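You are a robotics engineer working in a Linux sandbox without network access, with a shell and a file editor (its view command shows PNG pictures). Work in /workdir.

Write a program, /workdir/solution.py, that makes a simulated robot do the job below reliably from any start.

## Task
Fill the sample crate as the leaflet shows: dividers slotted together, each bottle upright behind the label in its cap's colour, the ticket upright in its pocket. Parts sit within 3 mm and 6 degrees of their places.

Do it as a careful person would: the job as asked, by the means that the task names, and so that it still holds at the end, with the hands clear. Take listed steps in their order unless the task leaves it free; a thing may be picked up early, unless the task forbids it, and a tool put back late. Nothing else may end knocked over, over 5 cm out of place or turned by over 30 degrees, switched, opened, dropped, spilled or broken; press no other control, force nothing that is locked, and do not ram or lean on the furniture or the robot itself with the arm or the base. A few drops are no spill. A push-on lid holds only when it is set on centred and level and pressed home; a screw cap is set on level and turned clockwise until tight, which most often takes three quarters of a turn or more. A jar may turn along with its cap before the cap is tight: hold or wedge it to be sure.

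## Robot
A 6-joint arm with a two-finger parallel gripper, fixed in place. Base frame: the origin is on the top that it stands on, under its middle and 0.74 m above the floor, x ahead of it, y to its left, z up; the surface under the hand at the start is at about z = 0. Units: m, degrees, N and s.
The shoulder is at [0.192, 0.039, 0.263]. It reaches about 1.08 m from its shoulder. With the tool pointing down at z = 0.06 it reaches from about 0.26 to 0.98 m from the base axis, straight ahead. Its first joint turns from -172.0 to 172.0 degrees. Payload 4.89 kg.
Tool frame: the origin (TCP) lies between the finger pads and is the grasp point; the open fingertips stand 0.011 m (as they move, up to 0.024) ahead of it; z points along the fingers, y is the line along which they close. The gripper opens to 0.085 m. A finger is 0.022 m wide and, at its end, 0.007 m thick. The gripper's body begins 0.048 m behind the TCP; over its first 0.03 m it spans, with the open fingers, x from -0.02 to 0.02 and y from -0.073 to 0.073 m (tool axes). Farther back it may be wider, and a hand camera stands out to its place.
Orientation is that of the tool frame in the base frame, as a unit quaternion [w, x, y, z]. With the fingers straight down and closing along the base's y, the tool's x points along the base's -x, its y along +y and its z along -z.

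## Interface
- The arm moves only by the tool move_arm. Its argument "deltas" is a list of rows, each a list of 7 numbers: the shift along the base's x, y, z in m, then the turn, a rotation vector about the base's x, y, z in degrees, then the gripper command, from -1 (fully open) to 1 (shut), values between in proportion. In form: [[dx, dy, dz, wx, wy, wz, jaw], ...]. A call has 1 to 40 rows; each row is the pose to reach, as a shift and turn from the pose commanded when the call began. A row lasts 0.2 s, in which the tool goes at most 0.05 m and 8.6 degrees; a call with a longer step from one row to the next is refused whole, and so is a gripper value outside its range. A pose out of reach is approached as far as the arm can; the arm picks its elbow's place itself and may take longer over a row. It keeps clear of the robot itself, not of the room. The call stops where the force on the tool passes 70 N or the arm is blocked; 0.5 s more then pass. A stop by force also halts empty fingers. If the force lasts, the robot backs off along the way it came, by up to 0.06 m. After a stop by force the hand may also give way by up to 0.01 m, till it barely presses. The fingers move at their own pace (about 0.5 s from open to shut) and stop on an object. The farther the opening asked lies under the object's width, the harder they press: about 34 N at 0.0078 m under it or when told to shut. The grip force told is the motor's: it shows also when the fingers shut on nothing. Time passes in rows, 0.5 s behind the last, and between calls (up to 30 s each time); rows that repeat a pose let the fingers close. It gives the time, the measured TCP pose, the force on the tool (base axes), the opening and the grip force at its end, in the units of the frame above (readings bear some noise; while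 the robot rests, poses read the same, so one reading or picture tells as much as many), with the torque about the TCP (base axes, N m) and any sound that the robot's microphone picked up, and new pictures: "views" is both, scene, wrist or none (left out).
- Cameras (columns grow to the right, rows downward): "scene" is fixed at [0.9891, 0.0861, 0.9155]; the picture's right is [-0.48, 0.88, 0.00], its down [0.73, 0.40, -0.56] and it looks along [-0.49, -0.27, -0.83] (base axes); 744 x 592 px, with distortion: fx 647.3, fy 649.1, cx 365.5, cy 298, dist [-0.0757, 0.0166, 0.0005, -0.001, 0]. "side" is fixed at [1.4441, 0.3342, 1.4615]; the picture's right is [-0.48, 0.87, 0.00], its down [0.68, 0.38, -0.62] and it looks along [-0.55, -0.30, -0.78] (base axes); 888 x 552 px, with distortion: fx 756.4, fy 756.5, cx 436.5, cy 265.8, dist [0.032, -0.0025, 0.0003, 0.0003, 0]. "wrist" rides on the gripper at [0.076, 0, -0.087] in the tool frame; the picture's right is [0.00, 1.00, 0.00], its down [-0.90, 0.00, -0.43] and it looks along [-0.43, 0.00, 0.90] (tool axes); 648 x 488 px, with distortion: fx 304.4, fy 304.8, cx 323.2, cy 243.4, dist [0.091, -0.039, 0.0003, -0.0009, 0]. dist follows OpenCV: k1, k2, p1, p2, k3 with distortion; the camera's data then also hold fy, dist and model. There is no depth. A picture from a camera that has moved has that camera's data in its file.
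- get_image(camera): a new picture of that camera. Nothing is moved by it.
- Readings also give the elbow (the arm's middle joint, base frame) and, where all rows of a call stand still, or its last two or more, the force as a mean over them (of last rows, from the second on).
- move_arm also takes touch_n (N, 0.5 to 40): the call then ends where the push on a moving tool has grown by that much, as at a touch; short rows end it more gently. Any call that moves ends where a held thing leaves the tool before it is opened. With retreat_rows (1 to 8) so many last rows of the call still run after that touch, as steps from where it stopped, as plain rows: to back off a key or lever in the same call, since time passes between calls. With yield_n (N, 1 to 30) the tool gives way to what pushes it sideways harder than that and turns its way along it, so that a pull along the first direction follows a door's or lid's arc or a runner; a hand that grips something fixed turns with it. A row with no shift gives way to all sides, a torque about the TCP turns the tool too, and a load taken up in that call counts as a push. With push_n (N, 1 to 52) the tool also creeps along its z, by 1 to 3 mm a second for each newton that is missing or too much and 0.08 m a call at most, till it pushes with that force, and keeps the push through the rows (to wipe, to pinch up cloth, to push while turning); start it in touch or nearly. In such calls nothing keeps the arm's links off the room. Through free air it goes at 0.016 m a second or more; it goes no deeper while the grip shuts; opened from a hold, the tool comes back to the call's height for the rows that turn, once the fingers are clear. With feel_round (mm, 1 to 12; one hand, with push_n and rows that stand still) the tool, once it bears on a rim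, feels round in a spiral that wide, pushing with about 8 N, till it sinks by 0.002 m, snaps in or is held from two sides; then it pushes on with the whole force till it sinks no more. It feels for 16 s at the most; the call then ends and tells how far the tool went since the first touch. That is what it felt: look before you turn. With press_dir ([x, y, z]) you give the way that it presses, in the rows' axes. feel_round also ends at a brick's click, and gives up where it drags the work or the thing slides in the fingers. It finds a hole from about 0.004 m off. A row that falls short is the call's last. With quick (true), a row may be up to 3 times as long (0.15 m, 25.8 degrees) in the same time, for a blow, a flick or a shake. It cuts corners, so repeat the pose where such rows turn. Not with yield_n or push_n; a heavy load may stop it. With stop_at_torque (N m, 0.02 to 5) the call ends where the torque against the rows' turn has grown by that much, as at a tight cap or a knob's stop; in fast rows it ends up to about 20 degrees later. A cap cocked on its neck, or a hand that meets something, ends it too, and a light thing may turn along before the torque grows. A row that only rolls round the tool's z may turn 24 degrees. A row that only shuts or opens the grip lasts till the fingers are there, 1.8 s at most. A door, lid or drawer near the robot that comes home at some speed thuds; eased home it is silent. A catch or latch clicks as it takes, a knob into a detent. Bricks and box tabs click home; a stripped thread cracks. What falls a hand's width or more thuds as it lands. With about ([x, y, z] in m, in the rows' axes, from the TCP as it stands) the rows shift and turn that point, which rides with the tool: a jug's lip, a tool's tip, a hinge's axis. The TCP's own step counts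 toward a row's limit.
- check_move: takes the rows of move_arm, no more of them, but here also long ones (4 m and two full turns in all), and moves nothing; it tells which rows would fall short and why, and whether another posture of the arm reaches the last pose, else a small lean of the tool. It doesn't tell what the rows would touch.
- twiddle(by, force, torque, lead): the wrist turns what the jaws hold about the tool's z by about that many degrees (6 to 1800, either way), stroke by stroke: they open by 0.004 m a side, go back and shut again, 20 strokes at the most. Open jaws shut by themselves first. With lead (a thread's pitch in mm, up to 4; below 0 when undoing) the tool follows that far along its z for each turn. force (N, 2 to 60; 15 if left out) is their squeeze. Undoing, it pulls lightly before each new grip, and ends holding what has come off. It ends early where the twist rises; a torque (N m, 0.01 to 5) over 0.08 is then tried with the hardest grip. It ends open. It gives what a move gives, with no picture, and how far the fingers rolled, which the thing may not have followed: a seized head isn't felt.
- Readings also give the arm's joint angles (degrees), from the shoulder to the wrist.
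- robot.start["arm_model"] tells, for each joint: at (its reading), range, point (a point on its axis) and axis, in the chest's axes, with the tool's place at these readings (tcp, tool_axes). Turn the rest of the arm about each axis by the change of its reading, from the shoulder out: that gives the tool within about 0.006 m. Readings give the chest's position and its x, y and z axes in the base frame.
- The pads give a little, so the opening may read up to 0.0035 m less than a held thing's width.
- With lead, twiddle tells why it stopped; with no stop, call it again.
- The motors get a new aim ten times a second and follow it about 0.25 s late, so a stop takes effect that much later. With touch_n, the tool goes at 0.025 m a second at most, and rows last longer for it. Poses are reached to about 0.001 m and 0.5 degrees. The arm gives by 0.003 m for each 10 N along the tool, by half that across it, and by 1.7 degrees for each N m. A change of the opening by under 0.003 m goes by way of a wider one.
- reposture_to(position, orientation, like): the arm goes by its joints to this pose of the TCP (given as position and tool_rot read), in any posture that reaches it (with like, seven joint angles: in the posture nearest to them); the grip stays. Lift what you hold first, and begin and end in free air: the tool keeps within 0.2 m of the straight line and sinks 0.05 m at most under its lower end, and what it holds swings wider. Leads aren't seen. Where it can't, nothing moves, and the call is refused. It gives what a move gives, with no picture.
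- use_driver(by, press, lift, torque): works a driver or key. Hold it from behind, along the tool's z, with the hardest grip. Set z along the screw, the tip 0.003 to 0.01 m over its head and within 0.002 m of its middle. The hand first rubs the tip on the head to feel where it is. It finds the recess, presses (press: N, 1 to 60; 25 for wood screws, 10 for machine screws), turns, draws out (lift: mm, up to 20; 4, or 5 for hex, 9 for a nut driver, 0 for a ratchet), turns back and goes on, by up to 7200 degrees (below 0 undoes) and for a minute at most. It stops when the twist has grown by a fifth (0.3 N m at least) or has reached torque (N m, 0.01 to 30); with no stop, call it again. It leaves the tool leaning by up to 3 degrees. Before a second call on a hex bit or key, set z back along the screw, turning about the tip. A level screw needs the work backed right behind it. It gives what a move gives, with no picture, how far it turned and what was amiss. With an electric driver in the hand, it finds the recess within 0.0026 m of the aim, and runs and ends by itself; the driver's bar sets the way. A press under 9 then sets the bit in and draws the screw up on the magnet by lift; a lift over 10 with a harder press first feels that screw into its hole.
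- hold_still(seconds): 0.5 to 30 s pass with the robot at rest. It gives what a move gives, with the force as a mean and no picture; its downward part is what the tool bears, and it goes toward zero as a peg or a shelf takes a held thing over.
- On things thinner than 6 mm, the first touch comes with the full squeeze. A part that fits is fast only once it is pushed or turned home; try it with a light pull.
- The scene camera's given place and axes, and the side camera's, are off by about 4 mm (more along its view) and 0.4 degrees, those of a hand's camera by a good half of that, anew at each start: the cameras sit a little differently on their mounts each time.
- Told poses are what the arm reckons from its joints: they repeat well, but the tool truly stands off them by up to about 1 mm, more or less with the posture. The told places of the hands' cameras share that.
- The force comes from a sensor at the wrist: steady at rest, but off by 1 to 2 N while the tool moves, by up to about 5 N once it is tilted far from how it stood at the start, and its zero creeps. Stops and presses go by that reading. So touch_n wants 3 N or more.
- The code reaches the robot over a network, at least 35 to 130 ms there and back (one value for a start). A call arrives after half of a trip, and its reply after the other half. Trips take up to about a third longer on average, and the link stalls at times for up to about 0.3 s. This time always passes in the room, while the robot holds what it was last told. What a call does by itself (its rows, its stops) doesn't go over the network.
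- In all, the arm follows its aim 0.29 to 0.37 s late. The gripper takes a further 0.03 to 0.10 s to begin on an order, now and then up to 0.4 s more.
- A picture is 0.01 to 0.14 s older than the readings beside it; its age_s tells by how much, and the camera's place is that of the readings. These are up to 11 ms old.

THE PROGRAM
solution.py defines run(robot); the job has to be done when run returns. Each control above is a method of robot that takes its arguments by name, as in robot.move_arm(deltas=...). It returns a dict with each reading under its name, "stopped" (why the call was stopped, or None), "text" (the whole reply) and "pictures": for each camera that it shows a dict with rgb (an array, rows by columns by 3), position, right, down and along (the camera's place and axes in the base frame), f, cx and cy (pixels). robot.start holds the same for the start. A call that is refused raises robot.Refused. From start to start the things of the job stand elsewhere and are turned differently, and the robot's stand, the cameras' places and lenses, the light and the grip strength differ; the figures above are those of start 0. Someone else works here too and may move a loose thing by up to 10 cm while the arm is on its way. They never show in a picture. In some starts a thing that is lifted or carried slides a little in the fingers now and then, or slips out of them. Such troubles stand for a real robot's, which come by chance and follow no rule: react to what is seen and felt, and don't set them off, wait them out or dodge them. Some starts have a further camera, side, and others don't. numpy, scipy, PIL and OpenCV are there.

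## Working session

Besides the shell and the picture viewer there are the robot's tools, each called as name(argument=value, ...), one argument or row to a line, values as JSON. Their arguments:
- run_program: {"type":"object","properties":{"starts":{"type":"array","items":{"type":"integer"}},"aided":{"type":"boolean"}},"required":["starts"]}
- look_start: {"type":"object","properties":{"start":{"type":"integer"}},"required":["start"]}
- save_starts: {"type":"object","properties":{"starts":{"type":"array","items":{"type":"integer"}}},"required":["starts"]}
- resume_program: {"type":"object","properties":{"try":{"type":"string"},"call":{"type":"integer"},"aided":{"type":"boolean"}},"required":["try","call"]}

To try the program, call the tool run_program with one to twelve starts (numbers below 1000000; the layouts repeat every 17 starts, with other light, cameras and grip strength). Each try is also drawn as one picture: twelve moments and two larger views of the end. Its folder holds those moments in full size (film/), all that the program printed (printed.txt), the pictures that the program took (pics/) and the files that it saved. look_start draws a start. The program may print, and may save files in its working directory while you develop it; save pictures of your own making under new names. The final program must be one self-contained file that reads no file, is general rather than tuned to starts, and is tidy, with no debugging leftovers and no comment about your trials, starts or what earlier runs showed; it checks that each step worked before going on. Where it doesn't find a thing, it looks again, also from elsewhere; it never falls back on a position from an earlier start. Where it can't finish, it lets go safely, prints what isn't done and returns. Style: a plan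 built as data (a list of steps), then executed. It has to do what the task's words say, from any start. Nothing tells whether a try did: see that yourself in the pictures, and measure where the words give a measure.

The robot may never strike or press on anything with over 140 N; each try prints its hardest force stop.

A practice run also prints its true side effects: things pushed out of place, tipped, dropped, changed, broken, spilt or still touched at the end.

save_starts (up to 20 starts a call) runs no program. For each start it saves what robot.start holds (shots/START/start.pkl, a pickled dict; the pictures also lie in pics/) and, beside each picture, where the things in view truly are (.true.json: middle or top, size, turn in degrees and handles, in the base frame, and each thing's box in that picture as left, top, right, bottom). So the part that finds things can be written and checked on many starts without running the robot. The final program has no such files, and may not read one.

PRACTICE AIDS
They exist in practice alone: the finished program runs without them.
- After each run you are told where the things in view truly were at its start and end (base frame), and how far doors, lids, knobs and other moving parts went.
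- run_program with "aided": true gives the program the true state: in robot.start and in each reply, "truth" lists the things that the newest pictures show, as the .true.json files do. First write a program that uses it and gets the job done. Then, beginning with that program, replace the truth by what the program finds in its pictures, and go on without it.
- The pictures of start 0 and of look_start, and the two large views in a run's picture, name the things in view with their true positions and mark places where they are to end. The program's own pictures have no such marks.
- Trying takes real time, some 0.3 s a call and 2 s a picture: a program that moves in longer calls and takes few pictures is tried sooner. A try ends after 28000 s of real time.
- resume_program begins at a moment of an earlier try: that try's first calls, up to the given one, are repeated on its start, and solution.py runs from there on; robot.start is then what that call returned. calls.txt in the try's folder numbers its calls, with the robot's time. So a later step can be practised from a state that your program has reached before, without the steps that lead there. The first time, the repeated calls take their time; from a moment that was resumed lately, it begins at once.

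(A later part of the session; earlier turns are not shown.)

```bash
cd /workdir && cp -r src dev/src_v4 && ls runs | tail -8 && cat src/a_head.py src/b_crate.py
```

```text
027_start118
028_start118
029_start118
030_start111
030_start116
030_start118
030_start388207
030_start70419
"""Fills the sample crate: dividers, bottles by cap colour, then the lot ticket.

Frames (m, degrees, z up in each):
  crate  on the bench under the middle of the cells; labels on the -y wall, pocket on the +x wall
  part   in the middle of the part's top; x runs along a plate
  hand   at the TCP; x points to the wrist camera, the fingers close along y and point to -z
"""

from contextlib import suppress
from dataclasses import dataclass

import cv2
import numpy as np
from scipy.ndimage import gaussian_filter1d, uniform_filter1d
from scipy.optimize import least_squares
from scipy.spatial.transform import Rotation

X, Y, Z = np.eye(3)


@dataclass(frozen=True)
class Part:
    name: str
    length: float
    width: float
    height: float
    top: float  # height of its top where it waits
    grip: float  # height of the TCP above its top
    colour: str = None  # of a bottle's cap


LONG = Part("long divider", 0.167, 0.003, 0.062, 0.067, -0.009)
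SHORT = Part("short divider", 0.155, 0.003, 0.062, 0.067, -0.009)
DIVIDERS = (LONG, SHORT)
TICKET = Part("ticket", 0.060, 0.002, 0.070, 0.075, 0.008)
BOTTLES = {
    colour: Part(f"{colour}-capped bottle", 0.0415, 0.0415, 0.088, 0.088, 0.004, colour)
    for colour in ("white", "blue", "red")
}
BOTTLE_HEIGHT, BODY_RADIUS, CAP_RADIUS, CAP_HEIGHT = 0.088, 0.02325, 0.02075, 0.0135

CRATE_INSIDE = (0.084, 0.078)  # half sizes
CRATE_WALL, CRATE_RIM, CRATE_FLOOR = 0.004, 0.056, 0.005
COLUMNS, ROWS = (-0.057, 0.0, 0.057), (0.053, 0.0, -0.053)
POCKET_X, POCKET_FLOOR = 0.0903, 0.018
LEAFLET_WIDTH, LEAFLET_HEIGHT, LEAFLET_SLOPE = 0.42, 0.297, 62
PAST_PALM = (0.0375, 0, 0.062)  # a point of the hand's frame that its camera sees just clear of the palm


class Setback(Exception):
    """A step did not work out."""


# ---------------------------------------------------------------- geometry


def turn(axis, degrees):
    return Rotation.from_rotvec(np.radians(degrees) * axis).as_matrix()


def wrap(degrees, period=360):
    return (degrees + period / 2) % period - period / 2


def norm(vectors):
    return np.linalg.norm(vectors, axis=-1)


def unit(vectors):
    return vectors / (norm(vectors)[..., None] + 1e-12)


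def apart(a, b):
    """Horizontal distance."""
    return norm(np.subtract(a, b)[..., :2])


def at_height(point, z):
    return np.array([point[0], point[1], z])


def ring(count):
    angles = (np.arange(count) + 0.5) * 2 * np.pi / count
    return np.stack([np.cos(angles), np.sin(angles), 0 * angles], -1)


def span(reach, step):
    count = round(reach / step)
    return np.arange(-count, count + 1) * step


def lattice(xs, ys, zs):
    return np.stack(np.meshgrid(xs, ys, zs, indexing="ij"), -1).reshape(-1, 3).astype(float)


def square(reach, step):
    return lattice(span(reach, step), span(reach, step), 0)


def peaks(points, scores, spacing, limit):
    """Indices of the best points that lie at least `spacing` apart."""
    left, kept = np.argsort(-scores), []
    while len(left) and len(kept) < limit:
        kept.append(left[0])
        left = left[apart(points[left], points[left[0]]) >= spacing]
    return kept


class Pose:
    """A rigid frame with origin p and axes R; calling it maps points out of the frame."""

    def __init__(self, p=(0, 0, 0), R=None):
        self.p = np.array(p, float)
        self.R = np.eye(3) if R is None else R

    def __call__(self, points):
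        return np.asarray(points, float) @ self.R.T + self.p

    def __matmul__(self, other):
        return Pose(self(other.p), self.R @ other.R)

    def inverse(self):
        return Pose(-self.p @ self.R, self.R.T)

    def moved(self, x=0, y=0, z=0, yaw=0, lean=0):
        """Shifted along its own axes, then turned about z, then leant about y."""
        return self @ Pose((x, y, z), turn(Z, yaw) @ turn(Y, lean))

    def raised(self, rise):
        return Pose(self.p + rise * Z, self.R)

    def at_height(self, z):
        return Pose(at_height(self.p, z), self.R)

    @property
    def yaw(self):
        return np.degrees(np.arctan2(-self.R[0, 1], self.R[1, 1]))

    @property
    def tilt(self):
        return np.degrees(np.arccos(np.clip(self.R[2, 2], -1, 1)))


def search(score, around, reach, step, turns):
    """Best (value, pose) near `around`; score(pose, shifts) rates all shifts of a pose at once."""
    shifts, best = square(reach, step), (-np.inf, around)
    for angle in turns:
        pose = Pose(around.p, turn(Z, angle) @ around.R)
        values = score(pose, shifts[:, None])
        if values.max() > best[0]:
            best = (values.max(), Pose(pose.p + shifts[values.argmax()], pose.R))
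    return best


def finger_limbs(gap):
    """Corner points of the convex pieces of both fingers and the palm, in the hand's frame."""
    g = gap / 2
    tip = -0.024 + 0.013 * (gap / 0.085) ** 2
    pad = lattice([-0.011, 0.011], [g, g + 0.007], [tip, tip + 0.038])
    back = lattice([-0.007, 0.007], [g + 0.005, g + 0.014], [tip + 0.006, tip + 0.047])
    links = np.vstack([lattice([-0.02, 0.02], [g + 0.001, g + 0.03], tip + 0.047),
                       lattice([-0.02, 0.02], [0.008 + g / 4, 0.073], 0.07)])
    palm = lattice([-0.03, 0.03], [-0.04, 0.04], [0.066, 0.075])
    return [limb * (1, side, 1) for limb in (pad, back, links) for side in (1, -1)] + [palm]


# ---------------------------------------------------------------- pictures


class View:
    """A picture with its camera's pose; colours are logarithms relative to the bench's."""

    def __init__(self, picture, mount=None, bench=None, hand=None, gap=0.0):
        self.picture = picture
        axes = np.array([picture["right"], picture["down"], picture["along"]]).T
        self.told = Pose(picture["position"], Rotation.from_matrix(axes).as_matrix())
        self.camera = self.told @ (mount or Pose())
        raw = np.log(cv2.GaussianBlur(picture["rgb"].astype(np.float32), (0, 0), 0.6) + 6)
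        self.bench = np.median(raw[::4, ::4].reshape(-1, 3), axis=0) if bench is None else bench
        self.colour = (raw - self.bench).astype(np.float32)
        red, green, blue = np.moveaxis(np.exp(self.colour), -1, 0)
        self.light = (red + green + blue) / 3
        warmth = np.minimum(red - blue, 2.2 * (green - blue))
        self.card = (warmth - 1.5 * (red - 1.35 * green).clip(0)).clip(0)  # tan or yellow
        self.open = np.ones(raw.shape[:2], np.float32)
        if hand is not None:
            for limb in finger_limbs(gap):
                outline = cv2.convexHull(self.project(hand(limb)).astype(np.int32))
                cv2.fillConvexPoly(self.open, outline, 0)
            self.open = cv2.erode(self.open, np.ones((9, 9)))

    def project(self, points, camera=None):
        camera, lens = camera or self.camera, self.picture
        q = (points - camera.p) @ camera.R
        depth = np.maximum(q[..., 2], 1e-3)
        x, y = q[..., 0] / depth, q[..., 1] / depth
        k1, k2, p1, p2, k3 = lens.get("dist", np.zeros(5))
        r = np.minimum(x * x + y * y, 2.2)
        gain = 1 + r * (k1 + r * (k2 + r * k3)) + 2 * (p1 * y.clip(-2, 2) + p2 * x.clip(-2, 2))
        return np.stack([lens["f"] * (x * gain + p2 * r) + lens["cx"],
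                         lens.get("fy", lens["f"]) * (y * gain + p1 * r) + lens["cy"]], -1)

    def sample(self, layer, points):
        return read_pixels(layer, self.project(points))

    def shows(self, points):
        return self.sample(self.open, points) > 0.99

    def pixel_size(self, points):
        return norm(points - self.camera.p) / self.picture["f"]


def read_pixels(layer, pixels):
    """Interpolated values at an array of pixel positions; zero outside the picture."""
    flat = pixels.reshape(-1, 2).clip(-9, 9999).astype(np.float32)
    block = np.pad(flat, ((0, 1024 - len(flat) % 1024), (0, 0))).reshape(-1, 1024, 2)
    values = cv2.remap(layer, block, None, cv2.INTER_LINEAR).reshape(-1, *layer.shape[2:])
    return values[:len(flat)].reshape(pixels.shape[:-1] + layer.shape[2:])


def redness(colour):
    return colour[..., 0] - colour[..., 1]


def blueness(colour):
    return colour[..., 2] - colour[..., 0]


def bench_colour(view, centre):
    """The prevailing colour of the bench around a point."""
    points = at_height(centre, 0) + square(0.3, 0.01)
    colours = view.sample(view.colour, points[view.shows(points)]) + view.bench
    colours = colours[colours[:, 1] >= np.percentile(colours[:, 1], 25)]
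    middle = np.median(colours, axis=0)
    for _ in range(4):
        misfit = np.ptp(colours - middle, axis=1)
        middle = colours[misfit <= np.median(misfit)].mean(axis=0)
    return middle


# ---------------------------------------------------------------- crate and leaflet


def rim_points(view, crate):
    """Points where the rim meets the wall faces in view, and the directions from there onto the rim."""
    along = span(0.9, 0.06)
    along = along[abs(abs(along) - 0.34) > 0.1]
    half_x, half_y = CRATE_INSIDE
    ends = lattice([-half_x, half_x], along * half_y, CRATE_RIM)
    sides = lattice(along * half_x, [-half_y, half_y], CRATE_RIM)
    points = crate(np.vstack([ends, sides]))
    outward = np.vstack([np.sign(ends) * X, np.sign(sides) * Y]) @ crate.R.T
    outside = (((view.camera.p - points) * outward).sum(-1) > CRATE_WALL)[:, None]
    return points + outside * CRATE_WALL * outward, np.where(outside, -outward, outward)


def rim_score(view):
    """Rates crate poses by how much lighter the rim is than the wall beside it."""
    def score(crate, shifts):
        points, onto = rim_points(view, crate)
        top = view.sample(view.light, points + 0.002 * onto + shifts)
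        face = view.sample(view.light, points - 0.002 * onto - 0.003 * Z + shifts)
        return np.tanh(10 * (top - face) / (top + face + 0.1)).mean(-1)
    return score


def label_colours(view, crate):
    strips = lattice(COLUMNS, -CRATE_INSIDE[1] - CRATE_WALL / 2, CRATE_RIM)
    points = crate(strips[:, None] + lattice(span(0.016, 0.004), 0, 0))
    return np.median(view.sample(view.colour, points), axis=1)


def label_strength(view, crate):
    colours = label_colours(view, crate)
    return min(np.ptp(redness(colours)), np.ptp(blueness(colours)))


def read_labels(view, crate):
    """The column (x in the crate's frame) behind the label of each colour."""
    colours = label_colours(view, crate)
    red, blue = redness(colours).argmax(), blueness(colours).argmax()
    if red == blue or label_strength(view, crate) < 0.3:
        raise Setback("the crate's labels cannot be read")
    return {"red": COLUMNS[red], "blue": COLUMNS[blue], "white": COLUMNS[3 - red - blue]}


def match_rim(view, crate, reach, rises):
    """Best (score, pose) near a pose; a camera that is off its told place sees the crate risen or sunk."""
    options = [search(rim_score(view), crate.raised(rise), reach, 0.001, span(3, 1)) for rise in rises]
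    return max(options, key=lambda option: option[0])


def match_crate(view, point, reach):
    """Best (score, pose) for a crate near a point, turned so that the labels are on its -y wall."""
    _, rough = search(rim_score(view), Pose(at_height(point, 0)), reach, 0.003, np.arange(0, 180, 3))
    options = [match_rim(view, rough.moved(yaw=yaw), 0.009, span(0.008, 0.008)) for yaw in (0, 90, 180, 270)]
    rated = [(value + 0.5 * min(label_strength(view, pose), 0.6), pose) for value, pose in options]
    value, pose = max(rated, key=lambda option: option[0])
    return value, pose.at_height(0)


def find_crates(view):
    """Poses, best first, of blue-grey patches within the arm's reach that have a crate's rim."""
    points = square(0.95, 0.01) + CRATE_RIM * Z
    points = points[(abs(apart(points, 0) - 0.62) < 0.33) & view.shows(points)]
    blue = cv2.blur(blueness(view.colour), (3, 3))
    inside = view.sample(blue, points[:, None] + square(0.05, 0.02))
    around = view.sample(blue, points[:, None] + np.vstack([0.16 * ring(20), 0.19 * ring(24)]))
    usual = np.median(around, axis=1, keepdims=True)
    rating = (abs(inside - usual - 0.27) < 0.13).mean(1) * (abs(around - usual) < 0.08).mean(1)
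    found = [match_crate(view, points[i], 0.06) for i in peaks(points, rating, 0.1, 4) if rating[i] > 0.1]
    return [crate for score, crate in sorted(found, key=lambda option: -option[0]) if score > 0.95]


def rim_edges(view, crate, window):
    """Rim points in the crate's frame, where their edge is seen, and its normal (both in pixels)."""
    points, onto = rim_points(view, crate)
    pixels = view.project(points)
    along = unit(view.project(points + 1e-4 * np.cross(onto, Z)) - pixels)
    normal = along[:, ::-1] * (-1, 1)
    normal *= np.sign(((view.project(points + 1e-4 * onto) - pixels) * normal).sum(1))[:, None]
    offsets = span(window + 2, 0.125)
    lines = pixels[:, None] + offsets[:, None] * normal[:, None]
    profile = np.mean([read_pixels(view.light, lines + k * along[:, None]) for k in range(-2, 3)], 0)
    slope = 8 * gaussian_filter1d(profile, 3, axis=1, order=1)[:, 16:-16]
    best, rows = slope.argmax(1), np.arange(len(points))
    good = (slope[rows, best] > 0.01 + 0.04 * profile[rows, best + 16]) & view.shows(points)
    good &= (best > 0) & (best < slope.shape[1] - 1)
    return crate.inverse()(points[good]), lines[rows, best + 16][good], normal[good]


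def fit_rim(views, edges, crate, mount, free_mount):
    """Crate pose and camera mount that explain the edges, with each edge's misfit in pixels."""
    def poses(v):
        change = Pose(v[3:6] / 1000, turn(v[6:9], 0.1)) if free_mount else Pose()
        return crate.moved(v[0] / 1000, v[1] / 1000, yaw=v[2]), mount @ change

    def misfit(v):
        new_crate, new_mount = poses(v)
        return np.concatenate(
            [((view.project(new_crate(points), view.told @ new_mount) - seen) * normal).sum(1)
             for view, (points, seen, normal) in zip(views, edges)] + [0.05 * v])

    v = np.zeros(9 if free_mount else 3)
    for loss in ("soft_l1", "cauchy"):
        v = least_squares(misfit, v, loss=loss, f_scale=0.4).x
    return *poses(v), abs(misfit(v)[:-len(v)])


def calibrate(views, crate):
    """The crate's pose and the wrist camera's true mount, from views of the rim from all sides."""
    mount = Pose()
    seen = [match_rim(view, crate, 0.016, span(0.012, 0.003))[1] for view in views]
    for window in (4, 3, 2):
        edges = [rim_edges(view, pose, window) for view, pose in zip(views, seen)]
        crate, mount, misfit = fit_rim(views, edges, crate, mount, free_mount=True)
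        seen = [crate] * len(views)
        for view in views:
            view.camera = view.told @ mount
    if (misfit < 0.7).sum() < 60 * len(views):
        raise Setback("the views of the crate do not agree")
    return crate, mount


def track_crate(view, crate):
    """The crate's pose after a small shift, or None if its rim is not seen there."""
    mount = view.told.inverse() @ view.camera
    for window in (3.5, 2):
        crate, _, misfit = fit_rim([view], [rim_edges(view, crate, window)], crate, mount, False)
    return crate if (misfit < 0.7).sum() >= 20 else None


def find_leaflet(views, crate):
    """Pose of the middle of the leaflet's lower edge; it stands behind the crate."""
    across, up = span(0.2, 0.04), np.linspace(0.02, LEAFLET_HEIGHT - 0.02, 10)
    sides = lattice([-LEAFLET_WIDTH / 2, LEAFLET_WIDTH / 2], up, 0)
    ends = lattice(across, [0, LEAFLET_HEIGHT], 0)
    slope = turn(X, LEAFLET_SLOPE)
    outline = np.vstack([sides, ends]) @ slope.T
    outward = np.vstack([np.sign(sides) * X, np.sign(ends - 0.1) * Y]) @ slope.T

    def score(pose, shifts):
        total = 0
        for view in views:
            inner = view.sample(view.light, pose(outline - 0.004 * outward) + shifts)
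            outer = view.sample(view.light, pose(outline + 0.008 * outward) + shifts)
            total = total + (np.tanh(6 * (inner - outer)) * (outer > 0) * (inner > 0.7)).mean(-1)
        return total / len(views)

    return search(score, crate.moved(y=0.2), 0.2, 0.006, span(20, 2))
```

```bash
cd /workdir && cat src/c_parts.py src/d_arm.py
```

```text
# ---------------------------------------------------------------- dividers and ticket


def card_patches(view, part, centre):
    """Rough places, best first, where the bench holds something of a plate's colour."""
    yellow = view.colour[..., 1] - view.colour[..., 2] > 0.62
    mask = (view.card > 0.12) & (yellow == (part is TICKET))
    points = at_height(centre, part.top - 0.015) + square(0.55, 0.01)
    shown = view.sample(mask.astype(np.float32), points[:, None] + square(part.length / 3, 0.006))
    rating = shown.mean(1) * (1 - apart(points, centre)) * (apart(points, centre) > 0.15)
    return [points[i] for i in peaks(points, rating, 0.15, 2) if rating[i] > 0.03]


def trace_plate(view, part, guess, stretch=None, reach=0.005):
    """The guess moved onto the middle line of a plate's top edge, or None if there is no such edge."""
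    along = np.arange(*(stretch or (-part.length / 2, part.length / 2)), 0.001)
    across = span(reach + part.width, 0.0001)
    strip = view.sample(view.card, guess(lattice(along, across, 0)))
    strip = uniform_filter1d(strip.reshape(len(along), -1), 3, axis=0)
    slope = 10 * gaussian_filter1d(strip, 4, axis=1, order=1)
    half = round(part.width / 0.0002)
    rise, fall = np.roll(slope, half, 1).clip(0), (-np.roll(slope, -half, 1)).clip(0)
    ridge = np.sqrt(rise * fall) * (abs(across) <= reach)
    middle, clear = across[ridge.argmax(1)], ridge.max(1) > 0.015
    line = (0, np.median(middle))
    for tolerance in (0.003, 0.001, 0.0005):
        on_line = clear & (abs(middle - np.polyval(line, along)) < tolerance)
        if on_line.mean() < 0.4:
            return None
        line = np.polyfit(along[on_line], middle[on_line], 1)
    return guess.moved(y=line[1], yaw=np.degrees(line[0]))


def plate_end(view, edge, expected, reach):
    """Where along a traced edge the plate ends, near the expected x; infinite if it does not."""
    along = expected + np.sign(expected) * span(reach + 0.002, 0.0001)
    strip = view.sample(view.card, edge(lattice(along, span(0.0005, 0.0005), 0)))
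    profile = strip.reshape(len(along), -1).mean(1)
    blur = max(4.0, view.pixel_size(edge((expected, 0, 0))) / 0.0001)
    drop = -blur * gaussian_filter1d(profile, blur, order=1, mode="nearest")[20:-20]
    return along[20 + drop.argmax()] if drop.max() > 0.02 else np.inf


def plate_ends(view, part, edge):
    """How far each end of a traced edge lies along it from where it is expected; infinite if unseen."""
    return np.array([plate_end(view, edge, x, 0.015) - x for x in (-part.length / 2, part.length / 2)])


def measure_plate(view, part, guess):
    """Exact pose of a standing plate near the guess, or None if none of this length is there."""
    edge = trace_plate(view, part, guess)
    if edge is None:
        return None
    ends = plate_ends(view, part, edge)
    if np.isinf(ends).any() or np.ptp(ends) > 0.005:
        return None
    nearer = int(edge.inverse()(view.camera.p)[0] > 0)
    return edge.moved(x=ends[nearer])


def find_plates(view, part, centre):
    """Poses of the standing plates of one kind around a point."""
    along, across = span(0.2, 0.005), span(0.2, 0.001)
    grid = lattice(along, across, 0).reshape(len(along), -1, 3)
    found = []
    for yaw in np.arange(0, 180, 1.5):
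        points = Pose(at_height(centre, part.top), turn(Z, yaw))(grid)
        top = view.sample(view.card, points)
        ridge = np.tanh(15 * (top - np.maximum(np.roll(top, 4, 1), np.roll(top, -4, 1)))).clip(0)
        rating = uniform_filter1d(ridge, round(part.length / 0.005), axis=0, mode="constant")
        best, lines = rating.argmax(0), np.arange(len(across))
        found.append(np.c_[points[best, lines], np.full(len(across), yaw), rating[best, lines]])
    found = np.vstack(found)
    found = found[found[:, 4] > 0.35]
    poses = [measure_plate(view, part, Pose(found[i, :3], turn(Z, found[i, 3])))
             for i in peaks(found[:, :3], found[:, 4], 0.02, 10)]
    return [pose for pose in poses if pose]


def divider_in_hand(view, part, expected):
    """Pose of a held divider from its end below the camera, or None."""
    half = part.length / 2
    edge = trace_plate(view, part, expected, (0.022, half - 0.002), 0.003)
    end = plate_end(view, edge, half, 0.012) if edge else np.inf
    return edge.moved(end - half) if np.isfinite(end) else None


def hangs_low(view, part, hand):
    """Whether a held divider has slid far down: its top edge then ends before the palm hides it."""
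    camera = hand.inverse()(view.camera.p)
    sight = PAST_PALM - camera
    x = camera[0] - sight[0] * (part.grip + camera[2]) / sight[2]
    return view.sample(view.card, hand(lattice(x, span(0.001, 0.0005), -part.grip))).max() < 0.06


# ---------------------------------------------------------------- bottles


def cap_masks(view):
    red, blue = redness(view.colour), blueness(view.colour)
    yellow = view.colour[..., 1] - view.colour[..., 2]
    lit = view.colour.max(-1) > -2.2
    overexposed = view.picture["rgb"].min(-1) > 225
    masks = {
        "red": lit & (red > 0.3) & (yellow < 0.4 * red - 0.02),
        "blue": lit & (blue > 0.4),
        "white": lit & (abs(red) < 0.08) & (abs(blue) < 0.14) | overexposed,
    }
    return {name: mask.astype(np.float32) for name, mask in masks.items()}


def amber_mask(view):
    red, yellow = redness(view.colour), view.colour[..., 1] - view.colour[..., 2]
    return ((red > 0.22) & (yellow > 0.25 * red) & (view.light < 0.55)).astype(np.float32)


def cap_outline(view, tops):
    """For upright caps with these tops: the share of each outline that shows a colour step."""
    spokes = ring(24)
    facing = ((view.camera.p - tops[:, None]) * spokes).sum(-1) > CAP_RADIUS
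    points = tops[:, None] + CAP_RADIUS * spokes - CAP_HEIGHT * Z * facing[..., None]
    pixels = view.project(points)
    along = unit(view.project(points + 1e-4 * np.cross(spokes, Z)) - pixels)
    normal = 1.3 * along[..., ::-1] * (-1, 1)
    step = norm(read_pixels(view.colour, pixels + normal) - read_pixels(view.colour, pixels - normal))
    shown = read_pixels(view.open, pixels) > 0.99
    return (shown * step / (step + 0.15)).sum(1) / np.maximum(shown.sum(1), 18)


def amber_below(view, amber, tops):
    """For upright bottles with these tops: the share of the body's near side that looks amber."""
    toward = unit((view.camera.p - tops) * (1, 1, 0))
    points = [tops + 0.021 * toward @ turn(Z, angle) - drop * Z
              for angle in (-35, 0, 35) for drop in (0.035, 0.055, 0.08)]
    return view.sample(amber, np.array(points)).mean(0)


def find_bottles(view, centre, reach, least):
    """(colour, middle of the cap's top) of upright bottles whose outline rates at `least`."""
    grid = at_height(centre, BOTTLE_HEIGHT) + square(reach, 0.004)
    grid, amber = grid[view.shows(grid) & (apart(grid, centre) < reach)], amber_mask(view)
    disc, found = np.vstack([0.008 * ring(4), 0.015 * ring(12)]), []
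    for colour, mask in cap_masks(view).items():
        tops = grid[view.sample(mask, grid) > 0.5]
        tops = tops[amber_below(view, amber, tops) > 0.2]
        tops = tops[view.sample(mask, tops[:, None] + disc).mean(1) > 0.85]
        tops = (tops[:, None] + square(0.0013, 0.0013)).reshape(-1, 3)
        for i in peaks(tops, cap_outline(view, tops), 0.012, 20):
            found.append((colour, *fit_cap(view, tops[i])))
    found = [bottle for bottle in found if bottle[2] >= least]
    if not found:
        return []
    _, tops, ratings = map(np.array, zip(*found))
    return [found[i][:2] for i in peaks(tops, ratings, 0.042, 20)]


def fit_cap(view, top):
    """The place near `top`, at the same height, where a cap's outline fits best, and its rating."""
    tops = top + square(0.0015, 0.0003)
    rating = cap_outline(view, tops)
    return tops[rating.argmax()], rating.max()


def cap_at(view, colour, top, reach, least):
    """Exact top of a cap of this colour near `top` in a close view; None if it rates under `least`."""
    mask = cap_masks(view)[colour]
    if colour == "white":  # grey things have this colour too, but are not as plain as a cap
        mask *= cv2.morphologyEx(view.colour, cv2.MORPH_GRADIENT, np.ones((3, 3))).mean(-1) < 0.12
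    tops = top + square(reach, 0.001)
    tops = tops[view.sample(mask, tops[:, None] + 0.012 * ring(12)).mean(1) > 0.7]
    if not len(tops):
        return None
    top, outline = fit_cap(view, tops[cap_outline(view, tops).argmax()])
    face = top + np.vstack([0.008 * ring(16), 0.013 * ring(24), 0.017 * ring(32)])
    coloured = (view.sample(mask, face) > 0.5) | ~view.shows(face)
    return top if outline * coloured.mean() > least else None


def find_lying_bottle(view, colour, centre, reach, standing):
    """Middle of a bottle that lies on the bench, x toward its cap, or None; `standing` are known tops."""
    amber, cap = amber_mask(view), cap_masks(view)[colour]
    if colour == "white":
        cap = cap * (2.5 * view.light - 2.2).clip(0.2, 1)
    for top in standing:
        outline = view.project(top + np.vstack([0.028 * ring(12) - drop * Z for drop in (0, BOTTLE_HEIGHT)]))
        for mask in (amber, cap):
            cv2.fillConvexPoly(mask, cv2.convexHull(outline.clip(-9999, 9999).astype(np.int32)), 0)
    body = lattice(np.linspace(-0.04, 0.02, 7), span(0.02, 0.01), 0)
    lid = lattice([0.034, 0.038, 0.042], span(0.015, 0.0075), [0, 0.01])
    beside = np.vstack([lattice(span(0.04, 0.016), [-0.03, 0.03], 0),
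                        lattice([-0.054, 0.054], span(0.02, 0.01), 0)])

    def score(pose, shifts):
        def share(mask, points):
            return view.sample(mask, pose(points) + shifts).mean(-1)
        return (share(amber, body) - 0.5 * share(amber, beside)) * np.sqrt(share(cap, lid))

    spots = at_height(centre, BODY_RADIUS) + square(reach, 0.01)
    rating = view.sample(amber, spots[:, None] + square(0.018, 0.009)).mean(1)
    found = [search(score, Pose(spots[i]), 0.03, 0.003, range(0, 360, 10))
             for i in peaks(spots, rating, 0.05, 6) if rating[i] > 0.5]
    value, pose = max(found, key=lambda option: option[0], default=(0, None))
    return search(score, pose, 0.004, 0.001, span(8, 2))[1] if value > 0.45 else None


# ---------------------------------------------------------------- arm

FULL_GAP = 0.085
TOOL_TO_HAND = np.diag([1.0, -1.0, -1.0])
CAMERA_X = 0.076  # the wrist camera's place along the hand's x
WRIST_Z, WRIST_OFFSET = 0.242, 0.127  # the wrist's place behind the TCP and beside the arm's plane
MAX_ROLL = 165


class Arm:
    """Moves the hand between poses and keeps the latest reading."""

    def __init__(self, robot):
        self.robot, self.reading = robot, robot.start
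        self.axis = np.array(robot.start["arm_model"]["point"][0], float)
        self.aim, self.opening = self.pose, FULL_GAP

    @property
    def pose(self):
        w, *xyz = self.reading["tool_rot"]
        return Pose(self.reading["position"], Rotation.from_quat([*xyz, w]).as_matrix() @ TOOL_TO_HAND)

    @property
    def gap(self):
        return self.reading["finger_gap"]

    def call(self, control, **arguments):
        try:
            return getattr(self.robot, control)(**arguments)
        except self.robot.Refused as refusal:
            raise Setback(f"the robot refused a call ({refusal})") from None

    def bearing(self, hand):
        """About the first joint's angle at a pose."""
        x, y, _ = hand(WRIST_Z * Z) - self.axis
        return np.degrees(np.arctan2(y, x) - np.arcsin(min(1, WRIST_OFFSET / np.hypot(x, y))))

    def roll(self, hand):
        """About the last joint's angle at a pose."""
        return wrap(self.bearing(hand) - hand.yaw + 180)

    def strain(self, hand):
        """How far the wrist is outside the ring that it reaches with ease."""
        radius = apart(hand(WRIST_Z * Z), self.axis)
        return max(0, 0.29 - radius, radius - 0.88)

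    def effort(self, hand):
        return abs(self.roll(hand)) + 1000 * self.strain(hand)

    def easiest(self, hands):
        return min(hands, key=self.effort)

    def facing_out(self, point):
        """The upright hand at a point with its last joint in the middle of its range."""
        return Pose(point).moved(yaw=self.bearing(Pose(point)) + 180)

    def between(self, start, goal, step):
        """Poses along a straight line that turn the way round which the last joint allows."""
        swing = self.bearing(goal) - self.bearing(start) - self.roll(goal) + self.roll(start)
        leans = [Rotation.from_matrix(turn(Z, -pose.yaw) @ pose.R).as_rotvec(degrees=True)
                 for pose in (start, goal)]
        count = 1 + int(max(norm(goal.p - start.p) / step, np.hypot(swing, norm(leans[1] - leans[0])) / 8))
        return [Pose(start.p + t * (goal.p - start.p),
                     turn(Z, start.yaw + t * swing) @ turn(leans[0] + t * (leans[1] - leans[0]), 1))
                for t in np.arange(1, count + 1) / count]

    def rows(self, poses):
        jaw = float(np.clip(1 - 2 * self.opening / FULL_GAP, -1, 1))
        rows, last = [], np.zeros(3)
        for pose in poses:
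            vector = Rotation.from_matrix(pose.R @ self.aim.R.T).as_rotvec(degrees=True)
            other_way = vector - 360 * unit(vector)
            last = vector if norm(vector - last) <= norm(other_way - last) else other_way
            rows.append([*map(float, pose.p - self.aim.p), *map(float, last), jaw])
        return rows

    def path(self, goals, step):
        return [pose for start, goal in zip([self.aim, *goals], goals)
                for pose in self.between(start, goal, step)]

    def reaches(self, *goals):
        way = self.path(goals[:1], 0.04)
        return "would fall short" not in self.call("check_move", deltas=self.rows([*way[:-1:4], *goals]))

    def move(self, *goals, gap=None, step=0.04, touch=None):
        """Goes through the goals; tells whether a touch of `touch` newtons ended the move."""
        self.opening = self.opening if gap is None else gap
        poses = self.path(goals or [self.aim], step)
        while poses:
            count = 40 if touch else 21
            batch, poses = poses[:count], poses[count:]
            guard = {"touch_n": touch} if touch else {}
            self.reading = self.call("move_arm", deltas=self.rows(batch), **guard)
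            short = any(key.startswith("out of reach") for key in self.reading)
            stopped = self.reading["stopped"]
            if not (short or stopped):
                self.aim = self.refined(batch[-1])
                continue
            if touch and not short and "left the tool" not in stopped:
                way = unit(batch[-1].p - self.aim.p)
                self.aim = Pose(self.aim.p + way * (way @ (self.pose.p - self.aim.p)), batch[-1].R)
                return True
            self.aim = self.pose
            raise Setback(stopped or "a pose is out of reach")
        return False

    def refined(self, aim):
        """The commanded pose, which each stop blurs, drawn a little toward the measured one."""
        twist = Rotation.from_matrix(self.pose.R @ aim.R.T).as_rotvec(degrees=True)
        return Pose(aim.p + 0.15 * (self.pose.p - aim.p), turn(twist, 0.1) @ aim.R)

    def swing_to(self, point):
        """Turns the first joint alone till the arm lines up with a point, then brings the hand there."""
        goal, pivot = self.facing_out(point), Pose(self.axis)
        angles = np.linspace(0, self.bearing(goal) - self.bearing(self.aim), 6)
        self.move(*(pivot.moved(yaw=angle) @ pivot.inverse() @ self.aim for angle in angles[1:]), goal)

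    def rise(self, height):
        """Lifts the hand straight up to at least this height, going on after a stop."""
        for _ in range(3):
            if self.aim.p[2] < height - 0.002:
                with suppress(Setback):
                    self.move(self.aim.at_height(height), step=0.03)


class Eyes:
    """Takes pictures and keeps what has been learnt about each camera."""

    def __init__(self, arm):
        self.arm, self.mounts, self.bench = arm, {}, {}
        self.fixed = [name for name in arm.robot.start["pictures"] if name != "wrist"]

    def view(self, name, picture):
        hand = self.arm.pose if name == "wrist" else None
        return View(picture, self.mounts.get(name), self.bench.get(name), hand, self.arm.gap)

    def look(self, name="wrist"):
        return self.view(name, self.arm.call("get_image", camera=name)["pictures"][name])


def hand_points(gap):
    """Points on the outside of the fingers, the gripper's body, the wrist and its camera."""
    fingers = [(limb[:, None] + limb[None]).reshape(-1, 3) / 2 for limb in finger_limbs(gap)]
    body = [0.048 * ring(12) + z * Z for z in (0.075, 0.11, 0.15)]
    body += [0.06 * ring(12) + z * Z for z in (0.19, 0.24, 0.29)]
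    camera = lattice([0.05, 0.08, 0.11], [-0.035, 0, 0.035], [0.075, 0.11, 0.14])
    return np.unique(np.vstack([*fingers, *body, camera]), axis=0)
```

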